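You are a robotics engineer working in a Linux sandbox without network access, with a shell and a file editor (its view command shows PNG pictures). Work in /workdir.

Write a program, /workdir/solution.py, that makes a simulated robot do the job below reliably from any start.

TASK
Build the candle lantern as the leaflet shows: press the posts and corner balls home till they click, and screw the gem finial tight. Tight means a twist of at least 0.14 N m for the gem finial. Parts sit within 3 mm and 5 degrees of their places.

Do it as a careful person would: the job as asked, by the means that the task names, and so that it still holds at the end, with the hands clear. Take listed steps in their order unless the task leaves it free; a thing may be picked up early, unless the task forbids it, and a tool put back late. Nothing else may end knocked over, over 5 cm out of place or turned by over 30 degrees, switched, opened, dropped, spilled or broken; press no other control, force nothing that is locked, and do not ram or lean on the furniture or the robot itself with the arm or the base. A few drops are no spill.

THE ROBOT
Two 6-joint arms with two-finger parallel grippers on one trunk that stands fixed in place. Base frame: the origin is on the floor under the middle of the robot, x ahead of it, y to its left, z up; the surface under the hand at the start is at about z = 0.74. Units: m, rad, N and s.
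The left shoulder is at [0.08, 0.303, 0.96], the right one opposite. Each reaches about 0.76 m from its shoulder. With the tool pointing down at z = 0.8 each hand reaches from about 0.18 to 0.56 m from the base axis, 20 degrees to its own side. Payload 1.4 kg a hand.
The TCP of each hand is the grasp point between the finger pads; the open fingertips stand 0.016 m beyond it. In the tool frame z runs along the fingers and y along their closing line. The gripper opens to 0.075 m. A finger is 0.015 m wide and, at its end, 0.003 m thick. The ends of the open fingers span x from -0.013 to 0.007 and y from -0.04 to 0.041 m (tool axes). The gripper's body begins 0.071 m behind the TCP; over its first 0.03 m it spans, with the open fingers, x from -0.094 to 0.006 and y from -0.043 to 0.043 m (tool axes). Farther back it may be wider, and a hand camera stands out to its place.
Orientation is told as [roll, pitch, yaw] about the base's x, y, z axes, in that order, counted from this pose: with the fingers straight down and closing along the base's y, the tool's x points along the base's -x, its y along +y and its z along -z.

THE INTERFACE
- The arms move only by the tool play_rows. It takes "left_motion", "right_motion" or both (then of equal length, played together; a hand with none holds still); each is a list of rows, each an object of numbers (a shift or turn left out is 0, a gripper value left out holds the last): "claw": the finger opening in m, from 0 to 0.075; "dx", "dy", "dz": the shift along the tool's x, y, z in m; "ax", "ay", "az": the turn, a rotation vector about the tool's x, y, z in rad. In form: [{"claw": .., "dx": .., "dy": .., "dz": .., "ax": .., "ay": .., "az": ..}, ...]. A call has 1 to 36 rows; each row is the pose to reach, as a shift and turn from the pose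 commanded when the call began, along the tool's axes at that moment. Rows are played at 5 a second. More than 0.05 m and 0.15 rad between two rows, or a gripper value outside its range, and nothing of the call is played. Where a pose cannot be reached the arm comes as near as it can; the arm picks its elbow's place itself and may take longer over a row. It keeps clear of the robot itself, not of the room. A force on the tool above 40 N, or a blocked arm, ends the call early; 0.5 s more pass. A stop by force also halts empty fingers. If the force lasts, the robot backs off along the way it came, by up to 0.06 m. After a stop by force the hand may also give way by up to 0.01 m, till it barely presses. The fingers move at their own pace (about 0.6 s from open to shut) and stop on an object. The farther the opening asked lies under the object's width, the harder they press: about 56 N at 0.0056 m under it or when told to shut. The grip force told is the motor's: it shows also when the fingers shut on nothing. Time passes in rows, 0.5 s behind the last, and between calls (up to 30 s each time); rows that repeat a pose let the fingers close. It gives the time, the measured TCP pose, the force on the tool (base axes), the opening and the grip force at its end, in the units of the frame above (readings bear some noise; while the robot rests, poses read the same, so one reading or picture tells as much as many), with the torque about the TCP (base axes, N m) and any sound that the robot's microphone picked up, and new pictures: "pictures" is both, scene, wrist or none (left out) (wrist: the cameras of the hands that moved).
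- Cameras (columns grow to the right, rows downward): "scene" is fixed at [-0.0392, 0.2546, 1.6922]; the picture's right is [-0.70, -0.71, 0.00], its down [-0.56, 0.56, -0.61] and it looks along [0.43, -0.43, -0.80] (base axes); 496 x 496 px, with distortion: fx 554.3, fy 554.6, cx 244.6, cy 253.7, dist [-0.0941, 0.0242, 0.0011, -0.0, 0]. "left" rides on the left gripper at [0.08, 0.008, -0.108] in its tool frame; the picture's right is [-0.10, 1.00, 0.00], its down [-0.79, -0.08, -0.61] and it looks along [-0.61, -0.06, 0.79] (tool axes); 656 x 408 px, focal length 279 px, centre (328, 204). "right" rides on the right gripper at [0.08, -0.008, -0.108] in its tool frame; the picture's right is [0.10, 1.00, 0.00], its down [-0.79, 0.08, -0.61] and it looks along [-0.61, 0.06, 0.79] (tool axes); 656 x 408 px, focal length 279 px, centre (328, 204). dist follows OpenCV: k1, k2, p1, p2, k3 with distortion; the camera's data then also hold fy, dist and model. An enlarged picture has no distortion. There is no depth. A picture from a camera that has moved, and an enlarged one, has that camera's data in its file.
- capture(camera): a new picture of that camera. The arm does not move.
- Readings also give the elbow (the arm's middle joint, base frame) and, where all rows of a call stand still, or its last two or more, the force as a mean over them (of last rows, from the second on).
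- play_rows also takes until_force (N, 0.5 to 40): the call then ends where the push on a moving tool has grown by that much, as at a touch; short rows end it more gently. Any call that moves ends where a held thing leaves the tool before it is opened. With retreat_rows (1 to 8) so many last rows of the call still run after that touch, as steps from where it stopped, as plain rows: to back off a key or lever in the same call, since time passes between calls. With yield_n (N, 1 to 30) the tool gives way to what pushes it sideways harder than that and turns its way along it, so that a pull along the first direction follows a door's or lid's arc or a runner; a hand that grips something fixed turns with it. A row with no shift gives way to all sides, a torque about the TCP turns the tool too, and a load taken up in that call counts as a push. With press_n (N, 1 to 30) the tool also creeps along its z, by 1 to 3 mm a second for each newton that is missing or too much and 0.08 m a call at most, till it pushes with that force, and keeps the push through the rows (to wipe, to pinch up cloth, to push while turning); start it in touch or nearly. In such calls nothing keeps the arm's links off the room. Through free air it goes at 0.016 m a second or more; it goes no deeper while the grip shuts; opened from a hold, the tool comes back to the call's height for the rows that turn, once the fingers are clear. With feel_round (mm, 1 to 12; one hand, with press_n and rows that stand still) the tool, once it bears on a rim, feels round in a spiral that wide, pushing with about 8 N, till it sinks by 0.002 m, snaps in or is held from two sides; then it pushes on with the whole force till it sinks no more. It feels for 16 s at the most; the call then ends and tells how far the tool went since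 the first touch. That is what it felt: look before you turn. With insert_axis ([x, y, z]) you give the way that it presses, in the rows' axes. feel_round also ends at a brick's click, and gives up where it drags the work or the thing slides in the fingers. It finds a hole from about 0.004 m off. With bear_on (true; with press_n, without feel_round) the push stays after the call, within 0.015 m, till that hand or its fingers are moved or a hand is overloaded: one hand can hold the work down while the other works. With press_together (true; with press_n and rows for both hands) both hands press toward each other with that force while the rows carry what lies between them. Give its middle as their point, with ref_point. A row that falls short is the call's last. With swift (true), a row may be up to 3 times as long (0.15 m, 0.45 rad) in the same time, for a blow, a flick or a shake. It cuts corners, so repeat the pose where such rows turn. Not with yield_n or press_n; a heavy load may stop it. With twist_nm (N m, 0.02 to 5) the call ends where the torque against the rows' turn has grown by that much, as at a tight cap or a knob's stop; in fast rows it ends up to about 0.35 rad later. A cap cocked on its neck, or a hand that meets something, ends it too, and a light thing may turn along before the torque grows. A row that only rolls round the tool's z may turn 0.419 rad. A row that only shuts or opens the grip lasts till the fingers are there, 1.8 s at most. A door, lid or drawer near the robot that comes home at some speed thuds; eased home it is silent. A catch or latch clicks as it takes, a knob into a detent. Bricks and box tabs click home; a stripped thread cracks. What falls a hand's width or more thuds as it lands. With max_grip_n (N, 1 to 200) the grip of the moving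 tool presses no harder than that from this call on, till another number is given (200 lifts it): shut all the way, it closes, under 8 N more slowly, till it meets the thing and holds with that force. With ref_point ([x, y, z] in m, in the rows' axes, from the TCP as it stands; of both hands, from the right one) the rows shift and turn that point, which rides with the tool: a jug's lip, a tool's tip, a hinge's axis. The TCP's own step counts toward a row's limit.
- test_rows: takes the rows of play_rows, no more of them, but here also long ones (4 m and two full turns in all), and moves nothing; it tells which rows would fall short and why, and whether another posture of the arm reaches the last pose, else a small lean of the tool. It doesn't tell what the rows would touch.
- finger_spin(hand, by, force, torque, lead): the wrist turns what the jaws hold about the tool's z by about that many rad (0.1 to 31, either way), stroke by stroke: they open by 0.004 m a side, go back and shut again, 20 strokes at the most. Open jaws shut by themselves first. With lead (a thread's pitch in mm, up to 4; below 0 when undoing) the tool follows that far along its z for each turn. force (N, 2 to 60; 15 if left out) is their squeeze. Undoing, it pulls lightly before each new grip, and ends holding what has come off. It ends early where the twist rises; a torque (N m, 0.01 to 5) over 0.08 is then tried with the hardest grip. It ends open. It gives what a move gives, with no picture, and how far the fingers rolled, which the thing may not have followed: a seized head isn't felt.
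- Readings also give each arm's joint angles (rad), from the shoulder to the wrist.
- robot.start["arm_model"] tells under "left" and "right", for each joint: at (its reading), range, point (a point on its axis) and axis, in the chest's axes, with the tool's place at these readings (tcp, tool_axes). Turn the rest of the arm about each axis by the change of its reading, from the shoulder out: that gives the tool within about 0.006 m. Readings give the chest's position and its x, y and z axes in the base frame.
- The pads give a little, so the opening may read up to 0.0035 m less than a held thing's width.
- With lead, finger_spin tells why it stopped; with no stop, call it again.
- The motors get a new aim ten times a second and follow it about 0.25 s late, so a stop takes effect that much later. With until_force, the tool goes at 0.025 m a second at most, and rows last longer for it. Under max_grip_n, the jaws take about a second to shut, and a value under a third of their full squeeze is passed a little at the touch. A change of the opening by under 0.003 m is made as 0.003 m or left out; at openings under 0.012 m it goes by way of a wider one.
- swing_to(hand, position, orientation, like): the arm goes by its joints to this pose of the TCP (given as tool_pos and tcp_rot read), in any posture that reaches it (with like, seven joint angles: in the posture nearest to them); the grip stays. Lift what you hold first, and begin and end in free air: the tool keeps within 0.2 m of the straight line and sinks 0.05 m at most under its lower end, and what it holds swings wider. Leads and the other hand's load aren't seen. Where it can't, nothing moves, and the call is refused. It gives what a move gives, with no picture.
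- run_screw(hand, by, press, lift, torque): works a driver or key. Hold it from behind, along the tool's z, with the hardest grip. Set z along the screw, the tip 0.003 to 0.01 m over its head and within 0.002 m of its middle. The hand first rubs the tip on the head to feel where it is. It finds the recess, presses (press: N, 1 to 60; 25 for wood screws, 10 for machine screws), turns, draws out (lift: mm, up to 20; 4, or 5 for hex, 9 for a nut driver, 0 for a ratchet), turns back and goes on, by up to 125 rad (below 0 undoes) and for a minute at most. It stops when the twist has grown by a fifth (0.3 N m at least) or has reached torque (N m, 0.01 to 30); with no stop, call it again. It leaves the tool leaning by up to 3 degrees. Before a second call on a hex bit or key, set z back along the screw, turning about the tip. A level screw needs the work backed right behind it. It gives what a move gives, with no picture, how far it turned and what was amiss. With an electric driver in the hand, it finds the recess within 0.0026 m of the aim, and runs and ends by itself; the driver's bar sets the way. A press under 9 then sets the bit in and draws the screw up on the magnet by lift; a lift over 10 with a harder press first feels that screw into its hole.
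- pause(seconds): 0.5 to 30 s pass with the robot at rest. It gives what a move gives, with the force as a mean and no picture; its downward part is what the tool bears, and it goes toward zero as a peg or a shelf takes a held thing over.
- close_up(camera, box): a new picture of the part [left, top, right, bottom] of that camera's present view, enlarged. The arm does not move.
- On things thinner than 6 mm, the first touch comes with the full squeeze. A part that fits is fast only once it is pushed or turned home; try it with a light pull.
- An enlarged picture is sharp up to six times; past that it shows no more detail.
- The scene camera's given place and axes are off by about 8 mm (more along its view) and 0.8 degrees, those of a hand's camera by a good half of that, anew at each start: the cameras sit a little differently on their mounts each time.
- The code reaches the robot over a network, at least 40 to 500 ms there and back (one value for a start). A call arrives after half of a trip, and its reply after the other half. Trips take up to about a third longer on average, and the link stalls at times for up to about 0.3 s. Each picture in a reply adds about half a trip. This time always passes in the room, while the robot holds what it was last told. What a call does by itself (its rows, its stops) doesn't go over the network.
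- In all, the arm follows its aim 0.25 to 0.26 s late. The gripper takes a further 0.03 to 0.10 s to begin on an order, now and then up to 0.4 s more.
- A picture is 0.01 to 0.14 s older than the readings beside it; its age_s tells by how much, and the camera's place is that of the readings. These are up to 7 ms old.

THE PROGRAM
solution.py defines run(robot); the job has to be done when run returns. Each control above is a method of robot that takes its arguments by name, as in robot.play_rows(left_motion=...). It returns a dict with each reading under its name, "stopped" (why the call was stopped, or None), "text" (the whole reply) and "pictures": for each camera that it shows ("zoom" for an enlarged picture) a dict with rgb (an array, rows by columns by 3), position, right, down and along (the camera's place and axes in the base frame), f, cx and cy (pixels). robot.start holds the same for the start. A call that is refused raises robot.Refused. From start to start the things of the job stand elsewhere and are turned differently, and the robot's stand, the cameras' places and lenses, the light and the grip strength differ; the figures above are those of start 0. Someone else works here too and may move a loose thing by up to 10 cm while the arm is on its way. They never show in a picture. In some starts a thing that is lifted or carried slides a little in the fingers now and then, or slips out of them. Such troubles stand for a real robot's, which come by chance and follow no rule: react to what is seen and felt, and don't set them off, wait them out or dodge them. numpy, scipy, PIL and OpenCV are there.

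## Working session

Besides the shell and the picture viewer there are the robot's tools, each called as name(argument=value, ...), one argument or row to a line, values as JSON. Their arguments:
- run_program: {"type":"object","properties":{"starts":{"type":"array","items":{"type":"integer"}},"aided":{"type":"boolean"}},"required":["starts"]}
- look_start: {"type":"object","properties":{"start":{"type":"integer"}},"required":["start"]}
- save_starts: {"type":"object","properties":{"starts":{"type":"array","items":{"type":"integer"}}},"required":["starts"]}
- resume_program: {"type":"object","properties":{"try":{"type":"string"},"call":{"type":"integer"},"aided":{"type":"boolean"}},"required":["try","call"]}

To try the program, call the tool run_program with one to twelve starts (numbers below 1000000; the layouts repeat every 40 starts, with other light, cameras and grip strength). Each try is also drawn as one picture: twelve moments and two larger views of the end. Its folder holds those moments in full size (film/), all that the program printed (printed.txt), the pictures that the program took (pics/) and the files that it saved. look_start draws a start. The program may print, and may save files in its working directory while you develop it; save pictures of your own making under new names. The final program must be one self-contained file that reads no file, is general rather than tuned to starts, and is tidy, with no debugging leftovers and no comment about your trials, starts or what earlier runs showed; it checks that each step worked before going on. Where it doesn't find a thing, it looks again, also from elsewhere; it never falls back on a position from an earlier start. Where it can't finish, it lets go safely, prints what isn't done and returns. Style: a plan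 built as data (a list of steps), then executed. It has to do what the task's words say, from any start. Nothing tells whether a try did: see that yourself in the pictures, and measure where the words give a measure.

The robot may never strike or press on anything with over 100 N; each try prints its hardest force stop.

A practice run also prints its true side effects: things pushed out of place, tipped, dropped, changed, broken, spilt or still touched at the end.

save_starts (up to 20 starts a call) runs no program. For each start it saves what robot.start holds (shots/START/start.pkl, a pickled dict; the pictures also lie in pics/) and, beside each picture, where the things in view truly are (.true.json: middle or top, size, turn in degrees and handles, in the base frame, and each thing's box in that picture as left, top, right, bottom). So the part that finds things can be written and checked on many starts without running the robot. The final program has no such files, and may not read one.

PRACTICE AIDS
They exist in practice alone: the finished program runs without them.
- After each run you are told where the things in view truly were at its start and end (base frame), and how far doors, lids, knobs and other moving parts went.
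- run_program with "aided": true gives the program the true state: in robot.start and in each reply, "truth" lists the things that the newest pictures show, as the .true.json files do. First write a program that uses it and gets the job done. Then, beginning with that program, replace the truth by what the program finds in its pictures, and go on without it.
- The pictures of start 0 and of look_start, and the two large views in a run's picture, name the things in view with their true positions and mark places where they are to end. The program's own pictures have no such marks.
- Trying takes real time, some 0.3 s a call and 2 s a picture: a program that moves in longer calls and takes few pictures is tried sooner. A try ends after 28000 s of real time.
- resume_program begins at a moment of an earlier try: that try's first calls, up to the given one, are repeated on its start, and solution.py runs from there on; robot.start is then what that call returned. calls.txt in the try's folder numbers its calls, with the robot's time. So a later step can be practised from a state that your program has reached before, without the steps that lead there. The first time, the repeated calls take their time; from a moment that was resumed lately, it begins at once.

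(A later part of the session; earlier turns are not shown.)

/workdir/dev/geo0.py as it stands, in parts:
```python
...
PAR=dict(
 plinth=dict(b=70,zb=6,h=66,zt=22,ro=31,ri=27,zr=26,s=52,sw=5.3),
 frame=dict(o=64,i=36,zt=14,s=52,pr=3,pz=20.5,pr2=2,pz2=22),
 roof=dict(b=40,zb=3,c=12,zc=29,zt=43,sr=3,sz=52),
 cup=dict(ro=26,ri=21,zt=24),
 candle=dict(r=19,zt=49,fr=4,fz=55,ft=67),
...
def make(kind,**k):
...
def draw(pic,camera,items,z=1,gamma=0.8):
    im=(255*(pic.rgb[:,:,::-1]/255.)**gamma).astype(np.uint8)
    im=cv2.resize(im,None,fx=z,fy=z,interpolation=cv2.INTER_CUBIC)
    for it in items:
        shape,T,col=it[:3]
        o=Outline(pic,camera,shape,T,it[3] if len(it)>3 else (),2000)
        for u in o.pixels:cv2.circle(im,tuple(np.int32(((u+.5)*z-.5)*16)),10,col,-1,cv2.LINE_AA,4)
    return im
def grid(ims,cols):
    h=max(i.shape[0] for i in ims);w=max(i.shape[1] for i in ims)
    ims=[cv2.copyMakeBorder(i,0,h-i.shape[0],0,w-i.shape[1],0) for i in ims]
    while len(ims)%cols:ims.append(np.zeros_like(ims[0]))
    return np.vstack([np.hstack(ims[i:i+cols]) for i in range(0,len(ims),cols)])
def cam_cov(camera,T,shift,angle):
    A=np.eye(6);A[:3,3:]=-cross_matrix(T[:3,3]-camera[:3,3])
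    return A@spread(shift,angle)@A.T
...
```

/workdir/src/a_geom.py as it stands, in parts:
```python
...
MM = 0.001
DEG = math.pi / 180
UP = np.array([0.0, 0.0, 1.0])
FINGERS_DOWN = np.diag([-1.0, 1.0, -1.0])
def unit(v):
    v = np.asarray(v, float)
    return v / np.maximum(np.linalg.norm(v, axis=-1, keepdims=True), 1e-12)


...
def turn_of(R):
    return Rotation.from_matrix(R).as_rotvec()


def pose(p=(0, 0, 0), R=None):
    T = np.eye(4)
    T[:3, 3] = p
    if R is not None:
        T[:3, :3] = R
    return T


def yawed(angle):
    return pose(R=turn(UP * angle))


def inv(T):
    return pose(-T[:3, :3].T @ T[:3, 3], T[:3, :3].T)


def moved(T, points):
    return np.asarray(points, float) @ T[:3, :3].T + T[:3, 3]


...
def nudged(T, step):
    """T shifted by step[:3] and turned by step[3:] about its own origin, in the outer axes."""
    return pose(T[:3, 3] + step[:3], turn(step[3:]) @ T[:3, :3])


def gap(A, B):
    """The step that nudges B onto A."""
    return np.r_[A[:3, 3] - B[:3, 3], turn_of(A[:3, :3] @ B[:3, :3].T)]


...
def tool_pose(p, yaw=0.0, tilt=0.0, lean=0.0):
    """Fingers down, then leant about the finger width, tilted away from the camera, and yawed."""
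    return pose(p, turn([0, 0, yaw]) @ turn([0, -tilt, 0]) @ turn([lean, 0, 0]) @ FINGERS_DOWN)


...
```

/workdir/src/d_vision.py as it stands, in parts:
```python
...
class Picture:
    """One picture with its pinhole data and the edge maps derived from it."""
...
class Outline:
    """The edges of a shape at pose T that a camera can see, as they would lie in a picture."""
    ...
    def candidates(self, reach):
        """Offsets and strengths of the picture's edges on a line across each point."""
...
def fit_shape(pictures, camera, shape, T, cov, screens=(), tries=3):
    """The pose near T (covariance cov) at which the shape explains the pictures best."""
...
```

View /workdir/tmp/a.png

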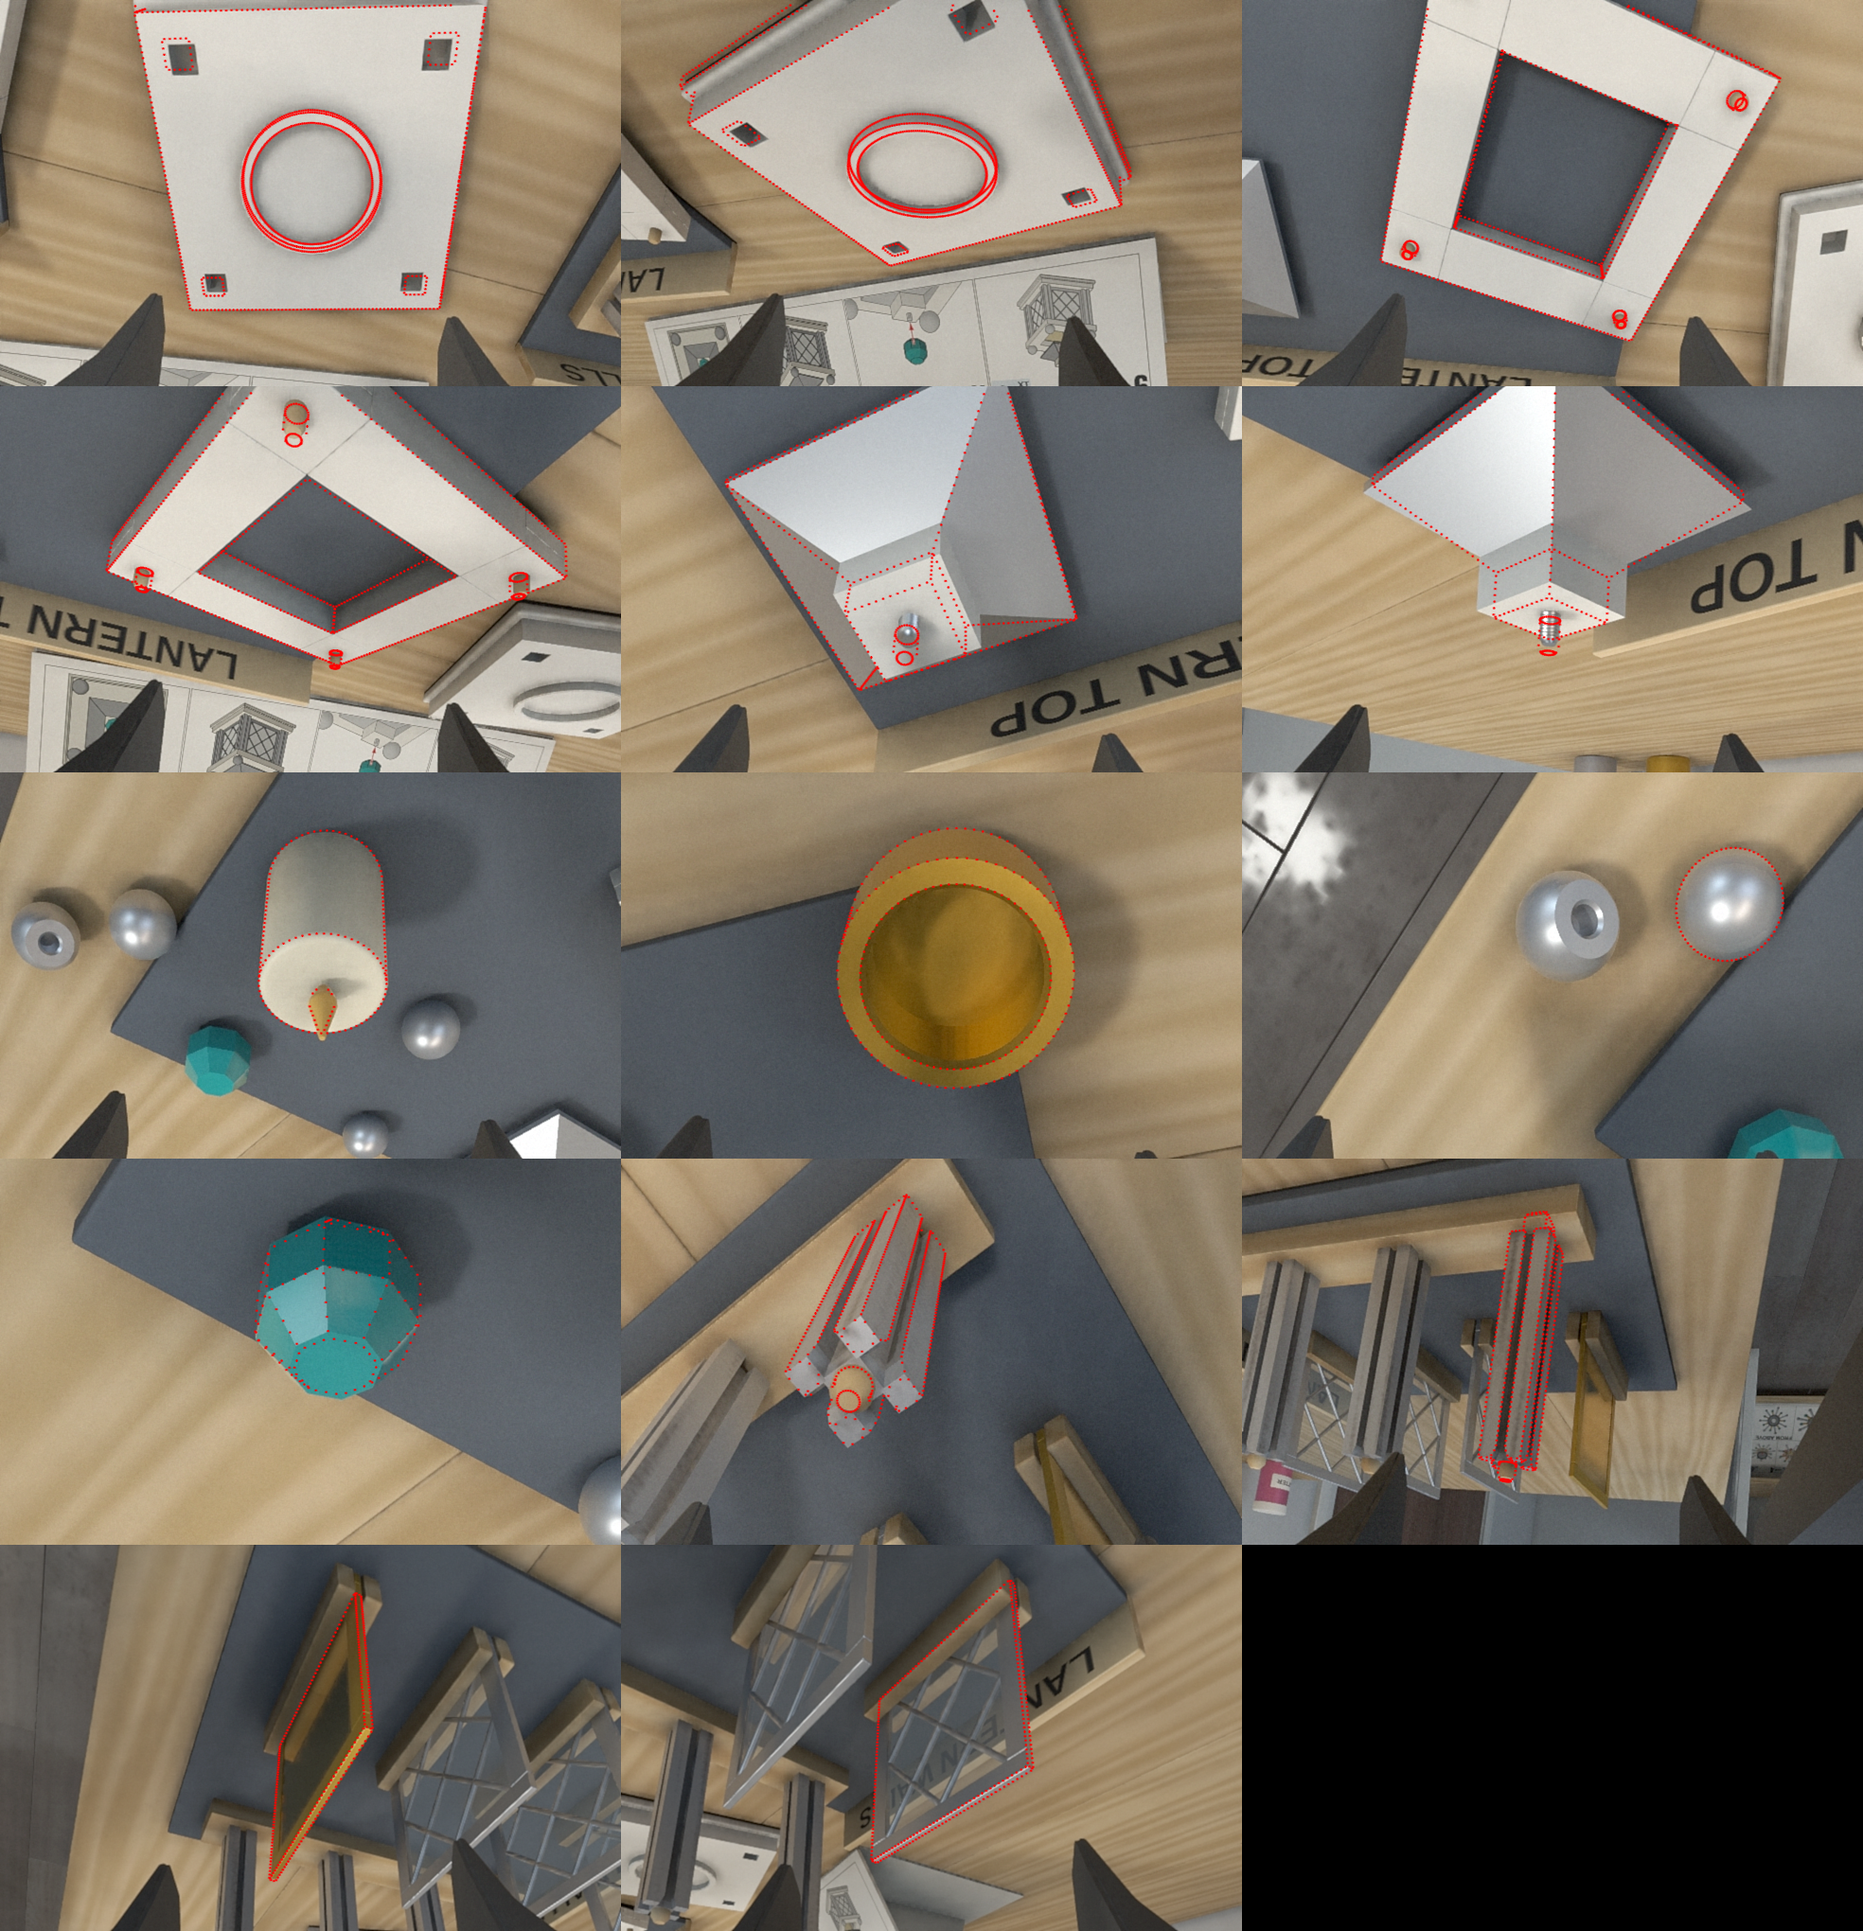

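```bash
cd /workdir; cat > src/e_kin.py <<'EOF'


# ---------------------------------------------------------------------------
# Kinematics
# ---------------------------------------------------------------------------

class Chain:
    """One arm's geometry. Joints: swing, shoulder, elbow, wrist pitch, wrist side, roll."""

    def __init__(self, model, chest):
        used = [k for k, axis in enumerate(model["axis"]) if any(axis)]
        at, limits = np.array(model["at"])[used], np.array(model["range"])[used]
        base, shoulder, elbow, wrist, side, _ = np.array(model["point"])[used] + chest
        axes, reach = np.array(model["tool_axes"]), np.array(model["tcp"]) + chest - wrist
        pitch_axis, side_axis = np.array(model["axis"])[used][[3, 4]]
        link = unit(np.cross(pitch_axis, side_axis))
        link *= np.sign(link @ (side - wrist))
        self.base = np.r_[base[:2], shoulder[2]]
        self.offset = np.linalg.norm((shoulder - base)[:2])
        self.upper, self.fore = np.linalg.norm(elbow - shoulder), np.linalg.norm(wrist - elbow)
        self.link = link @ (side - wrist)
        self.hand = axes @ (reach - self.link * link) * [1, 0, 1]
        self.crook = at[2] - math.acos(unit(elbow - shoulder) @ unit(wrist - elbow))
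        half = np.diff(limits, axis=1)[:, 0] / 2
        self.low = np.r_[-2.5, limits[1, 0], self.crook, -half[3:]]
        self.high = np.r_[2.5, limits[1:3, 1], half[3:]]

    def frames(self, q):
        """Joint points (..., 6, 3), joint axes (..., 6, 3) and the tool pose (..., 4, 4)."""
        q = np.asarray(q, float)[..., None]
        swing, shoulder, elbow, pitch, side, roll = np.moveaxis(q, -2, 0)
        out = np.concatenate([np.cos(swing), np.sin(swing), 0 * swing], -1)
        across = np.cross(UP, out)

        def way(angle):
            return np.sin(angle) * out + np.cos(angle) * UP

        total = shoulder + elbow + pitch
        points = [self.base + 0 * out, self.base + self.offset * out]
        for length, angle in ((self.upper, shoulder), (self.fore, shoulder + elbow - self.crook), (self.link, total)):
            points.append(points[-1] + length * way(angle))
        back = way(total + math.pi / 2)
        z = np.cos(side) * way(total) - np.sin(side) * across
        x = np.cos(roll) * back + np.sin(roll) * np.cross(z, back)
        T = np.zeros(q.shape[:-2] + (4, 4))
        T[..., :3, :] = np.stack([x, np.cross(z, x), z, points[-1] + self.hand[0] * x + self.hand[2] * z], -1)
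        T[..., 3, 3] = 1
        return np.stack(points + points[-1:], -2), np.stack([UP + 0 * out, across, across, across, back, z], -2), T

    def tool(self, q):
        return self.frames(q)[2]

    def jacobian(self, q):
        points, axes, T = self.frames(q)
        return np.vstack([np.cross(axes, T[:3, 3] - points).T, axes.T])

    def solve(self, T):
        """Joint angles for tool poses, and the room (rad) to the nearest limit; below 0 is out of reach."""
        x, z = T[..., :3, 0], T[..., :3, 2]
        hub = T[..., :3, 3] - self.hand[0] * x - self.hand[2] * z - self.base
        swing = np.arctan2(hub[..., 1], hub[..., 0])
        out = np.stack([np.cos(swing), np.sin(swing), 0 * swing], -1)
        side = -np.arcsin(np.clip((z * np.cross(UP, out)).sum(-1), -1, 1))
        total = np.arctan2((z * out).sum(-1), z[..., 2]) % (2 * math.pi)
        back = np.cos(total)[..., None] * out - np.sin(total)[..., None] * UP
        roll = np.arctan2((x * np.cross(z, back)).sum(-1), (x * back).sum(-1))
        far = np.hypot(hub[..., 0], hub[..., 1]) - self.offset - self.link * np.sin(total)
        high = hub[..., 2] - self.link * np.cos(total)
        cosine = (far ** 2 + high ** 2 - self.upper ** 2 - self.fore ** 2) / (2 * self.upper * self.fore)
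        bend = np.arccos(np.clip(cosine, -1, 1))
        shoulder = np.arctan2(far, high) - np.arctan2(self.fore * np.sin(bend), self.upper + self.fore * np.cos(bend))
        q = np.stack([swing, shoulder, bend + self.crook, total - shoulder - bend - self.crook, side, roll], -1)
        room = np.minimum(q - self.low, self.high - q)
        room[..., 2] = np.minimum(4 * (1 - cosine), self.high[2] - q[..., 2])
        return q, room.min(-1)


def read_pose(reply, hand):
    return pose(reply[hand + "_tool_pos"], Rotation.from_euler("xyz", reply[hand + "_tcp_rot"]).as_matrix() @ FINGERS_DOWN)
EOF
cat > dev/t2.py <<'EOF'
import pickle
for f in('src/a_geom.py','src/e_kin.py'):exec(open(f).read())
np.set_printoptions(suppress=True,linewidth=200,precision=4)
for s in (0,3,8):
  st=pickle.load(open(f'shots/{s}/start.pkl','rb'))
  for h in('left','right'):
    c=Chain(st['arm_model'][h],np.array(st['chest position']));T=read_pose(st,h);q,room=c.solve(T)
    print(h,c.base,np.array([c.offset,c.upper,c.fore,c.link,c.crook]),c.hand,q-np.array(st['arm_model'][h]['at'])[[0,1,3,4,5,6]]*([-1,1,1,1,-1,-1] if h=='left' else 1),np.abs(gap(c.tool(q),T)).max())
    p=st['pictures'][h];C=pose(p['position'],np.array([p['right'],p['down'],p['along']]).T);M=inv(T)@C;print('   cam',M[:3,3],turn_of(M[:3,:3]),p['f'],p['rgb'].shape)
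q=np.array([.3,.5,1.2,.7,.4,-1]);print(c.solve(c.tool(q)));J=c.jacobian(q)
print(np.abs(np.array([gap(c.tool(q+1e-6*e),c.tool(q))/1e-6 for e in np.eye(6)]).T-J).max())
EOF
python3 dev/t2.py; python3 - <<'EOF'
import pickle
for s in range(20):
    st=pickle.load(open(f'/workdir/shots/{s}/start.pkl','rb'))
    print(s,[(st['pictures'][h]['f'],int(st['pictures'][h]['rgb'].mean()),round(float((st['pictures'][h]['rgb'][:,:,0]>253).mean()),2)) for h in('left','right')],end='; ')
EOF
```

```text
left [0.0599 0.3001 0.9602] [0.02   0.264  0.2523 0.074  0.2401] [ 0.0441 -0.      0.1663] [-0.0001  0.0008 -0.0003  0.0002  1.5718  0.0004] 1.951579631753186e-16
   cam [ 0.0794  0.008  -0.1081] [-0.4972 -0.5462  1.6035] 279.2 (408, 656, 3)
right [ 0.0599 -0.2999  0.9602] [0.02   0.264  0.2523 0.074  0.2401] [ 0.044  -0.      0.1663] [-0.0003  0.0014 -0.0007  0.0001 -1.5706 -0.0006] 5.110246953249905e-16
   cam [ 0.0796 -0.0079 -0.1073] [-0.5332 -0.4837  1.4182] 279.2 (408, 656, 3)
left [0.0598 0.3001 0.96  ] [0.02   0.264  0.2523 0.074  0.24  ] [ 0.044  -0.      0.1664] [ 0.0002 -0.0005  0.0005 -0.0005  1.5702 -0.0001] 3.3306690738754696e-16
   cam [ 0.0798  0.0081 -0.1081] [-0.4953 -0.5467  1.6028] 279.2 (408, 656, 3)
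right [ 0.0598 -0.2999  0.96  ] [0.0199 0.264  0.2522 0.074  0.2404] [ 0.0439 -0.      0.1663] [-0.0002  0.0026 -0.0019  0.0006 -1.5709 -0.    ] 1.1102230246251565e-16
   cam [ 0.0797 -0.0077 -0.1075] [-0.5346 -0.4844  1.4154] 279.2 (408, 656, 3)
left [0.06   0.3001 0.9599] [0.02   0.264  0.2523 0.074  0.24  ] [ 0.044  -0.      0.1663] [-0.0003  0.     -0.0001  0.0008  1.5708  0.    ] 3.3306690738754696e-16
   cam [ 0.0802  0.0078 -0.1081] [-0.4959 -0.5501  1.6004] 279.2 (408, 656, 3)
right [ 0.06   -0.2999  0.9599] [0.0201 0.264  0.2522 0.074  0.2399] [ 0.0439 -0.      0.1663] [-0.0001  0.0001 -0.0002  0.0002 -1.5703 -0.0008] 2.220446049250313e-16
   cam [ 0.0801 -0.0074 -0.1076] [-0.5324 -0.4863  1.4152] 279.2 (408, 656, 3)
(array([ 0.3,  0.5,  1.2,  0.7,  0.4, -1. ]), np.float64(0.8358899999999997))
2.6458207721957727e-07
0 [(279.2, 111, 0.0), (279.2, 128, 0.01)]; 1 [(279.2, 103, 0.0), (279.2, 109, 0.0)]; 2 [(279.2, 87, 0.0), (279.2, 119, 0.0)]; 3 [(279.2, 112, 0.0), (279.2, 110, 0.0)]; 4 [(279.2, 96, 0.0), (279.2, 108, 0.06)]; 5 [(279.2, 97, 0.0), (279.2, 127, 0.01)]; 6 [(279.2, 103, 0.0), (279.2, 135, 0.03)]; 7 [(279.2, 106, 0.03), (279.2, 121, 0.0)]; 8 [(279.2, 106, 0.0), (279.2, 133, 0.09)]; 9 [(279.2, 113, 0.0), (279.2, 137, 0.09)]; 10 [(279.2, 114, 0.0), (279.2, 199, 0.49)]; 11 [(279.2, 112, 0.01), (279.2, 132, 0.0)]; 12 [(279.2, 155, 0.3), (279.2, 94, 0.0)]; 13 [(279.2, 101, 0.01), (279.2, 103, 0.0)]; 14 [(279.2, 103, 0.0), (279.2, 123, 0.01)]; 15 [(279.2, 105, 0.01), (279.2, 116, 0.0)]; 16 [(279.2, 112, 0.0), (279.2, 107, 0.0)]; 17 [(279.2, 98, 0.0), (279.2, 129, 0.04)]; 18 [(279.2, 99, 0.0), (279.2, 130, 0.02)]; 19 [(279.2, 93, 0.0), (279.2, 106, 0.0)]; 
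```

```bash
cd /workdir; cat > dev/ex2.py <<'EOF'
import pickle,time
np.set_printoptions(suppress=True,linewidth=200,precision=3)
class Ex:
    def __init__(s,robot):
        s.r=robot;s.last=st=robot.start;s.log=[]
        s.k={h:Chain(st['arm_model'][h],np.array([0,0,.96])) for h in('left','right')}
        s.cmd={h:read_pose(st,h) for h in s.k}
        s.mount={h:inv(read_pose(st,h))@pose(st['pictures'][h]['position'],np.array([st['pictures'][h][n] for n in('right','down','along')]).T) for h in s.k}
        s.truth={}
        for t in st.get('truth',[]):s.truth.setdefault(t['name'],[]).append(t)
    def rows(s,h,Ts,claw=None):
        out=[]
        for T in Ts:
            D=inv(s.cmd[h])@T
            row={k:float(v) for k,v in zip(('dx','dy','dz','ax','ay','az'),np.r_[D[:3,3],turn_of(D[:3,:3])])}
            if claw is not None:row['claw']=claw
            out.append(row)
        return out
    def play(s,h,Ts,claw=None,tag='',**kw):
        while Ts:
            r=s.r.play_rows(**{h+'_motion':s.rows(h,Ts[:36],claw)},**kw)
            s.cmd[h]=Ts[:36][-1];s.last=r;Ts=Ts[36:]
            s.log.append(dict(tag=tag,h=h,cmd=s.cmd[h],r={k:v for k,v in r.items() if k!='pictures'}))
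            if r['stopped']:
                print('STOPPED',tag,r['stopped']);s.cmd[h]=read_pose(r,h);break
        return r
    def go(s,h,T,claw=None,**kw):
        k=s.k[h];a=k.solve(s.cmd[h])[0];b,room=k.solve(T)
        if room<0:print('unreach',h,T[:3,3],b)
        n=1
        while True:
            Ts=list(k.tool(np.linspace(a,b,n+1)));g=np.array([gap(x,y) for x,y in zip(Ts,Ts[1:])])
            if np.linalg.norm(g[:,:3],axis=1).max()<.04 and np.linalg.norm(g[:,3:],axis=1).max()<.14:break
            n+=1
        return s.play(h,Ts[1:]+Ts[-1:],claw,**kw)
    def line(s,h,T,step=.01,claw=None,**kw):
        g=gap(T,s.cmd[h]);n=max(1,math.ceil(max(np.linalg.norm(g[:3])/step,np.linalg.norm(g[3:])/.12)))
        return s.play(h,[nudged(s.cmd[h],g*i/n) for i in range(1,n+1)]+[T],claw,**kw)
    def err(s,h,T=None):
        g=gap(read_pose(s.last,h),s.cmd[h] if T is None else T);return np.round(g[:3]/MM,1),np.round(g[3:]/DEG,2)
    def shot(s,h,X=None,z=1,tag=''):
        if z==1:r=s.r.capture(camera=h)
        else:
            c=moved(inv(read_pose(s.last,h)@s.mount[h]),X);u,v=c[:2]/c[2]*279.2+[328,204]
            w,hh=328/z,204/z;u=min(max(u,w),656-w);v=min(max(v,hh),408-hh)
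            r=s.r.close_up(camera=h,box=[u-w,v-hh,u+w,v+hh])
        p=list(r['pictures'].values())[0]
        s.log.append(dict(tag=tag,h=h,pic=p,cmd=s.cmd[h],r={k:v for k,v in s.last.items() if k!='pictures'},truth=r.get('truth')))
        return p
    def view(s,h,target,dist,yaw,tilt,pix=(328,110),lean=0):
        loc=moved(s.mount[h],unit([(pix[0]-328)/279.2,(pix[1]-204)/279.2,1])*dist)
        T=tool_pose([0,0,0],yaw*DEG,tilt*DEG,lean*DEG);T[:3,3]=np.array(target)-T[:3,:3]@loc
        return T
    def save(s,name='log.pkl'):
        pickle.dump(dict(start=dict(s.r.start),log=s.log),open(name,'wb'))
EOF
cat > dev/e5.py <<'EOF'
def run(robot):
    x=Ex(robot);rng=np.random.default_rng(1)
    park={'left':tool_pose([.25,.5,1.0],.7),'right':tool_pose([.25,-.5,1.0],-.7)}
    for h in park:x.go(h,park[h])
    P=x.truth['lantern plinth'][0]['centre'];F=x.truth['top frame'][0]['centre']
    for h in('right','left'):
        for op in(.075,.05,.025,0.0):
            x.play(h,[x.cmd[h]]*3,claw=op);x.shot(h,tag='fingers');x.shot(h,moved(x.cmd[h],[0,0,0]),2,tag='fingers')
        for tag,C,N in(('plinth',P,24),('frame',F,12)):
            views=[]
            for i in range(4000):
                T=x.view(h,C,rng.uniform(.24,.36),rng.uniform(-150,150),rng.uniform(-25,50),(rng.uniform(250,400),rng.uniform(60,110)),rng.uniform(-15,15))
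                q,room=x.k[h].solve(T);cam=(T@x.mount[h])[:3,3];body=moved(T,[-.094,0,-.07])
                if room>.12 and min(T[2,3],cam[2]-.02,body[2]-.02)>.9 and T[0,3]>.26 and body[0]<F[0]+.15:views.append(T)
                if len(views)==N:break
            views.sort(key=lambda T:x.k[h].solve(T)[0][5])
            for T in views:
                x.go(h,T);d=np.linalg.norm((T@x.mount[h])[:3,3]-C)
                x.shot(h,C,d/.16,tag)
            print(h,tag,len(views),x.err(h))
        x.go(h,park[h])
    x.save()
EOF
cat src/a_geom.py src/e_kin.py dev/ex2.py dev/e5.py > solution.py
```

```text
(no output)
```

run_program(
  starts=[2,3,18],
  aided=true,
)

```text
start 2: the program ran to its end; ended at 220 s after 172 calls; force stops 0; side effects: none; picture: runs/007_start2/film.png
truly, at the start (base frame, m): lantern plinth middle [0.4, -0.069, 0.753], turned -82.0 degrees; mirror pane middle [0.326, 0.182, 0.797], turned -88.0 degrees; lattice pane middle [0.394, 0.184, 0.797], turned -88.0 degrees; lattice pane middle [0.462, 0.186, 0.797], turned -88.0 degrees; lattice pane middle [0.53, 0.188, 0.797], turned -88.0 degrees; candle cup middle [0.343, -0.502, 0.76], turned 61.0 degrees; battery candle middle [0.478, -0.48, 0.781], turned -25.0 degrees; top frame middle [0.48, -0.285, 0.759], turned 88.0 degrees; lantern roof middle [0.564, -0.488, 0.774], turned 5.0 degrees; grooved post middle [0.331, 0.062, 0.808], turned -88.0 degrees; grooved post middle [0.399, 0.064, 0.808], turned -88.0 degrees; grooved post middle [0.467, 0.066, 0.808], turned -88.0 degrees; grooved post middle [0.535, 0.068, 0.808], turned -88.0 degrees; gem finial middle [0.314, -0.419, 0.76], turned -87.0 degrees; corner ball middle [0.507, -0.398, 0.758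], turned 72.0 degrees; corner ball middle [0.266, -0.358, 0.75], turned 103.0 degrees
truly, at the end (base frame, m): lantern plinth middle [0.4, -0.069, 0.753], turned -82.0 degrees; mirror pane middle [0.326, 0.182, 0.797], turned -88.0 degrees; lattice pane middle [0.394, 0.184, 0.797], turned -88.0 degrees; lattice pane middle [0.462, 0.186, 0.797], turned -88.0 degrees; lattice pane middle [0.53, 0.188, 0.797], turned -88.0 degrees; candle cup middle [0.343, -0.502, 0.76], turned 61.0 degrees; battery candle middle [0.478, -0.48, 0.781], turned -25.0 degrees; top frame middle [0.48, -0.285, 0.759], turned 88.0 degrees; lantern roof middle [0.564, -0.488, 0.774], turned 5.0 degrees; grooved post middle [0.331, 0.062, 0.808], turned -88.0 degrees; grooved post middle [0.399, 0.064, 0.808], turned -88.0 degrees; grooved post middle [0.467, 0.066, 0.808], turned -88.0 degrees; grooved post middle [0.535, 0.068, 0.808], turned -88.0 degrees; gem finial middle [0.314, -0.419, 0.76], turned -87.0 degrees; corner ball middle [0.507, -0.398, 0.758], turned 72.0 degrees; corner ball middle [0.266, -0.358, 0.75], turned 103.0 degrees
right plinth 24 (array([ 0.7, -0.7,  1.9]), array([-0.21, -0.65,  0.2 ]))
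right frame 12 (array([-1.6, -1.2, -3.5]), array([-0.08,  0.72,  0.32]))
left plinth 24 (array([-0.7, -0.2, -2.7]), array([0.72, 0.43, 0.21]))
left frame 12 (array([-2. , -1.8, -7. ]), array([0.74, 0.87, 0.34]))

start 3: the program ran to its end; ended at 171 s after 172 calls; force stops 0; side effects: none; picture: runs/007_start3/film.png
truly, at the start (base frame, m): lantern plinth middle [0.377, -0.105, 0.753], turned 30.0 degrees; mirror pane middle [0.25, 0.169, 0.797], turned -90.0 degrees; lattice pane middle [0.318, 0.169, 0.797], turned -90.0 degrees; lattice pane middle [0.386, 0.17, 0.797], turned -90.0 degrees; lattice pane middle [0.454, 0.171, 0.797], turned -90.0 degrees; candle cup middle [0.248, -0.285, 0.76], turned -147.0 degrees; battery candle middle [0.241, -0.382, 0.781], turned -22.0 degrees; top frame middle [0.39, -0.297, 0.759], turned 76.0 degrees; lantern roof middle [0.463, -0.474, 0.774], turned -89.0 degrees; grooved post middle [0.253, 0.049, 0.808], turned -90.0 degrees; grooved post middle [0.321, 0.049, 0.808], turned -90.0 degrees; grooved post middle [0.389, 0.05, 0.808], turned -90.0 degrees; grooved post middle [0.457, 0.051, 0.808], turned -90.0 degrees; gem finial middle [0.221, -0.462, 0.76], turned -90.0 degrees; corner ball middle [0.35, -0.465, 0.758], turned 141.0 degrees; corner ball middle [0.305, -0.422, 0.758], turned -80.0 degrees
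truly, at the end (base frame, m): lantern plinth middle [0.377, -0.105, 0.753], turned 30.0 degrees; mirror pane middle [0.25, 0.169, 0.797], turned -90.0 degrees; lattice pane middle [0.318, 0.169, 0.797], turned -90.0 degrees; lattice pane middle [0.386, 0.17, 0.797], turned -90.0 degrees; lattice pane middle [0.454, 0.171, 0.797], turned -90.0 degrees; candle cup middle [0.248, -0.285, 0.76], turned -147.0 degrees; battery candle middle [0.241, -0.382, 0.781], turned -22.0 degrees; top frame middle [0.39, -0.297, 0.759], turned 76.0 degrees; lantern roof middle [0.463, -0.474, 0.774], turned -89.0 degrees; grooved post middle [0.253, 0.049, 0.808], turned -90.0 degrees; grooved post middle [0.321, 0.049, 0.808], turned -90.0 degrees; grooved post middle [0.389, 0.05, 0.808], turned -90.0 degrees; grooved post middle [0.457, 0.051, 0.808], turned -90.0 degrees; gem finial middle [0.221, -0.462, 0.76], turned -90.0 degrees; corner ball middle [0.35, -0.465, 0.758], turned 141.0 degrees; corner ball middle [0.305, -0.422, 0.758], turned -80.0 degrees
right plinth 24 (array([ 0.8, -0.4,  1. ]), array([ 0.17, -0.16,  0.1 ]))
right frame 12 (array([-0. ,  0.2, -1.2]), array([-0.33,  0.14,  0.38]))
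left plinth 24 (array([-1. ,  0.5,  0.2]), array([-0.38,  0.46,  0.17]))
left frame 12 (array([-1.3,  1.9, -1.1]), array([ 0.13, -0.24,  0.32]))

start 18: the program ran to its end; ended at 205 s after 172 calls; force stops 0; side effects: none; picture: runs/007_start18/film.png
truly, at the start (base frame, m): lantern plinth middle [0.516, -0.041, 0.753], turned -111.0 degrees; mirror pane middle [0.348, 0.239, 0.797], turned -92.0 degrees; lattice pane middle [0.416, 0.236, 0.797], turned -92.0 degrees; lattice pane middle [0.484, 0.234, 0.797], turned -92.0 degrees; lattice pane middle [0.552, 0.232, 0.797], turned -92.0 degrees; candle cup middle [0.368, -0.217, 0.76], turned 178.0 degrees; battery candle middle [0.355, -0.328, 0.781], turned -90.0 degrees; top frame middle [0.493, -0.233, 0.759], turned 98.0 degrees; lantern roof middle [0.535, -0.414, 0.774], turned -90.0 degrees; grooved post middle [0.345, 0.119, 0.808], turned -92.0 degrees; grooved post middle [0.413, 0.116, 0.808], turned -92.0 degrees; grooved post middle [0.481, 0.114, 0.808], turned -92.0 degrees; grooved post middle [0.549, 0.112, 0.808], turned -92.0 degrees; gem finial middle [0.35, -0.438, 0.76], turned -90.0 degrees; corner ball middle [0.294, -0.214, 0.75], turned 157.0 degrees; corner ball middle [0.336, -0.276, 0.758], turned -66.0 degrees
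truly, at the end (base frame, m): lantern plinth middle [0.516, -0.041, 0.753], turned -111.0 degrees; mirror pane middle [0.348, 0.239, 0.797], turned -92.0 degrees; lattice pane middle [0.416, 0.236, 0.797], turned -92.0 degrees; lattice pane middle [0.484, 0.234, 0.797], turned -92.0 degrees; lattice pane middle [0.552, 0.232, 0.797], turned -92.0 degrees; candle cup middle [0.368, -0.217, 0.76], turned 178.0 degrees; battery candle middle [0.355, -0.328, 0.781], turned -90.0 degrees; top frame middle [0.493, -0.233, 0.759], turned 98.0 degrees; lantern roof middle [0.535, -0.414, 0.774], turned -90.0 degrees; grooved post middle [0.345, 0.119, 0.808], turned -92.0 degrees; grooved post middle [0.413, 0.116, 0.808], turned -92.0 degrees; grooved post middle [0.481, 0.114, 0.808], turned -92.0 degrees; grooved post middle [0.549, 0.112, 0.808], turned -92.0 degrees; gem finial middle [0.35, -0.438, 0.76], turned -90.0 degrees; corner ball middle [0.294, -0.214, 0.75], turned 157.0 degrees; corner ball middle [0.336, -0.276, 0.758], turned -66.0 degrees
right plinth 24 (array([ 1.3,  2.1, -1.9]), array([-0.5 , -0.28,  0.41]))
right frame 12 (array([-1. , -0.5,  1.5]), array([ 0.39, -0.07, -0.24]))
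left plinth 24 (array([0.2, 0.3, 1.8]), array([-0.38,  0.05,  0.42]))
left frame 12 (array([3.1, 2.9, 0.5]), array([-0.07, -0.19,  0.7 ]))
```

```bash
cd /workdir; ls runs; du -sh runs; df -h /workdir | tail -1
```

```text
002_start0
003_start0
004_start0
005_start10
006_start5
007_start18
007_start2
007_start3
423M	runs
/dev/vda        252G  1.9G   80G   3% /
```

```bash
cd /workdir; cat > dev/shapefit.py <<'EOF'
def shapefit(kind,views,free,widths=(4,3,2,1.5,1,1,.8,.8),verbose=True):
    """views: list of dict(pic,cam,T,cov,screens)"""
    par=dict(PAR[kind])
    for w in widths:
        s=make(kind,**par);ds=[make(kind,**{**par,n:par[n]+1e-4}) for n in free]
        H=np.eye(len(free))*1e-2;b=np.zeros(len(free));keep=[];sup=[]
        for v in views:
            sc=v.get('screens',())
            o=Outline(v['pic'],v['cam'],s,v['T'],sc,3000)
            if len(o.points)<10:continue
            D=[]
            for d in ds:
                o2=Outline(v['pic'],v['cam'],d,v['T'],sc,3000)
                if len(o2.points)==len(o.points):pp=o2.pixels
                else:pp=o2.pixels[np.argmin(((o.pixels[:,None]-o2.pixels[None])**2).sum(2),1)]
                x=((pp-o.pixels)*o.normals).sum(1)/1e-4;x[np.abs(x)>100]=0;D.append(x)
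            D=np.array(D).T
            off,st=o.candidates(12);m=st*np.exp(-.5*off**2/w**2);sh=m/(m.sum(1,keepdims=True)+.15)
            tr=o.weights*sh.sum(1);t=(sh*off).sum(1)/np.maximum(sh.sum(1),1e-9)
            K=np.linalg.inv(v['cov'])*1.0;A=o.jacobian.T*tr@o.jacobian+K;B=o.jacobian.T*tr@D;a=o.jacobian.T@(tr*t)-K@gap(v['T'],v['T0'])
            H+=D.T*tr@D-B.T@np.linalg.solve(A,B);b+=D.T@(tr*t)-B.T@np.linalg.solve(A,a);keep.append((v,A,B,a));sup.append(o.weights@m.max(1)/o.weights.sum())
        d=np.linalg.solve(H,b)
        for n,x in zip(free,d):par[n]+=x
        for v,A,B,a in keep:v['T']=nudged(v['T'],np.linalg.solve(A,a-B@d))
    print(kind,'sup %.2f'%np.mean(sup),{n:round(float(par[n]),2) for n in free})
    return par
EOF
cat > dev/t3.py <<'EOF'
import pickle,time
for f in('src/a_geom.py','src/b_shape.py','src/d_vision.py','src/e_kin.py','dev/geo0.py','dev/shapefit.py'):exec(open(f).read())
D=pickle.load(open('runs/007_start3/log.pkl','rb'))
tr={t['name']:t for t in D['start']['truth']}
PAR['plinth'].update(s=50.5);PAR['frame'].update(s=51)
ims=[]
for kind,name,free in(('plinth','lantern plinth','zb h zt ro ri zr s sw'),('frame','top frame','i zt s pr pz pr2 pz2')):
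    t=tr[name];T=pose([*t['centre'][:2],t['foot_top_z'][0]])@yawed(t['yaw']*DEG);views=[];s=make(kind)
    for e in [e for e in D['log'] if 'pic' in e and e['tag']==kind][::2]:
        pic=Picture(e['pic']);cam=pic.read_pose;cov=cam_cov(cam,T,5*MM,2.5*DEG)
        f=fit_shape([pic],cam,s,T,cov)
        if f.support>.35:views.append(dict(pic=pic,cam=cam,T=f.T,T0=T,cov=cov))
    print(len(views))
    par=shapefit(kind,views,free.split())
    ims+=[draw(v['pic'],v['cam'],[(make(kind,**par),v['T'],(0,0,255))]) for v in views[:9:3]]
cv2.imwrite('tmp/a.png',grid(ims,3))
EOF
time python3 dev/t3.py
```

```text
24
plinth sup 0.62 {'zb': 3.42, 'h': 66.14, 'zt': 19.44, 'ro': 31.74, 'ri': 27.13, 'zr': 24.75, 's': 50.12, 'sw': 5.25}
12
frame sup 0.85 {'i': 36.89, 'zt': 14.43, 's': 52.97, 'pr': 2.87, 'pz': 20.3, 'pr2': 1.98, 'pz2': 21.51}
real	0m32.742s
user	0m38.713s
sys	0m3.421s
```

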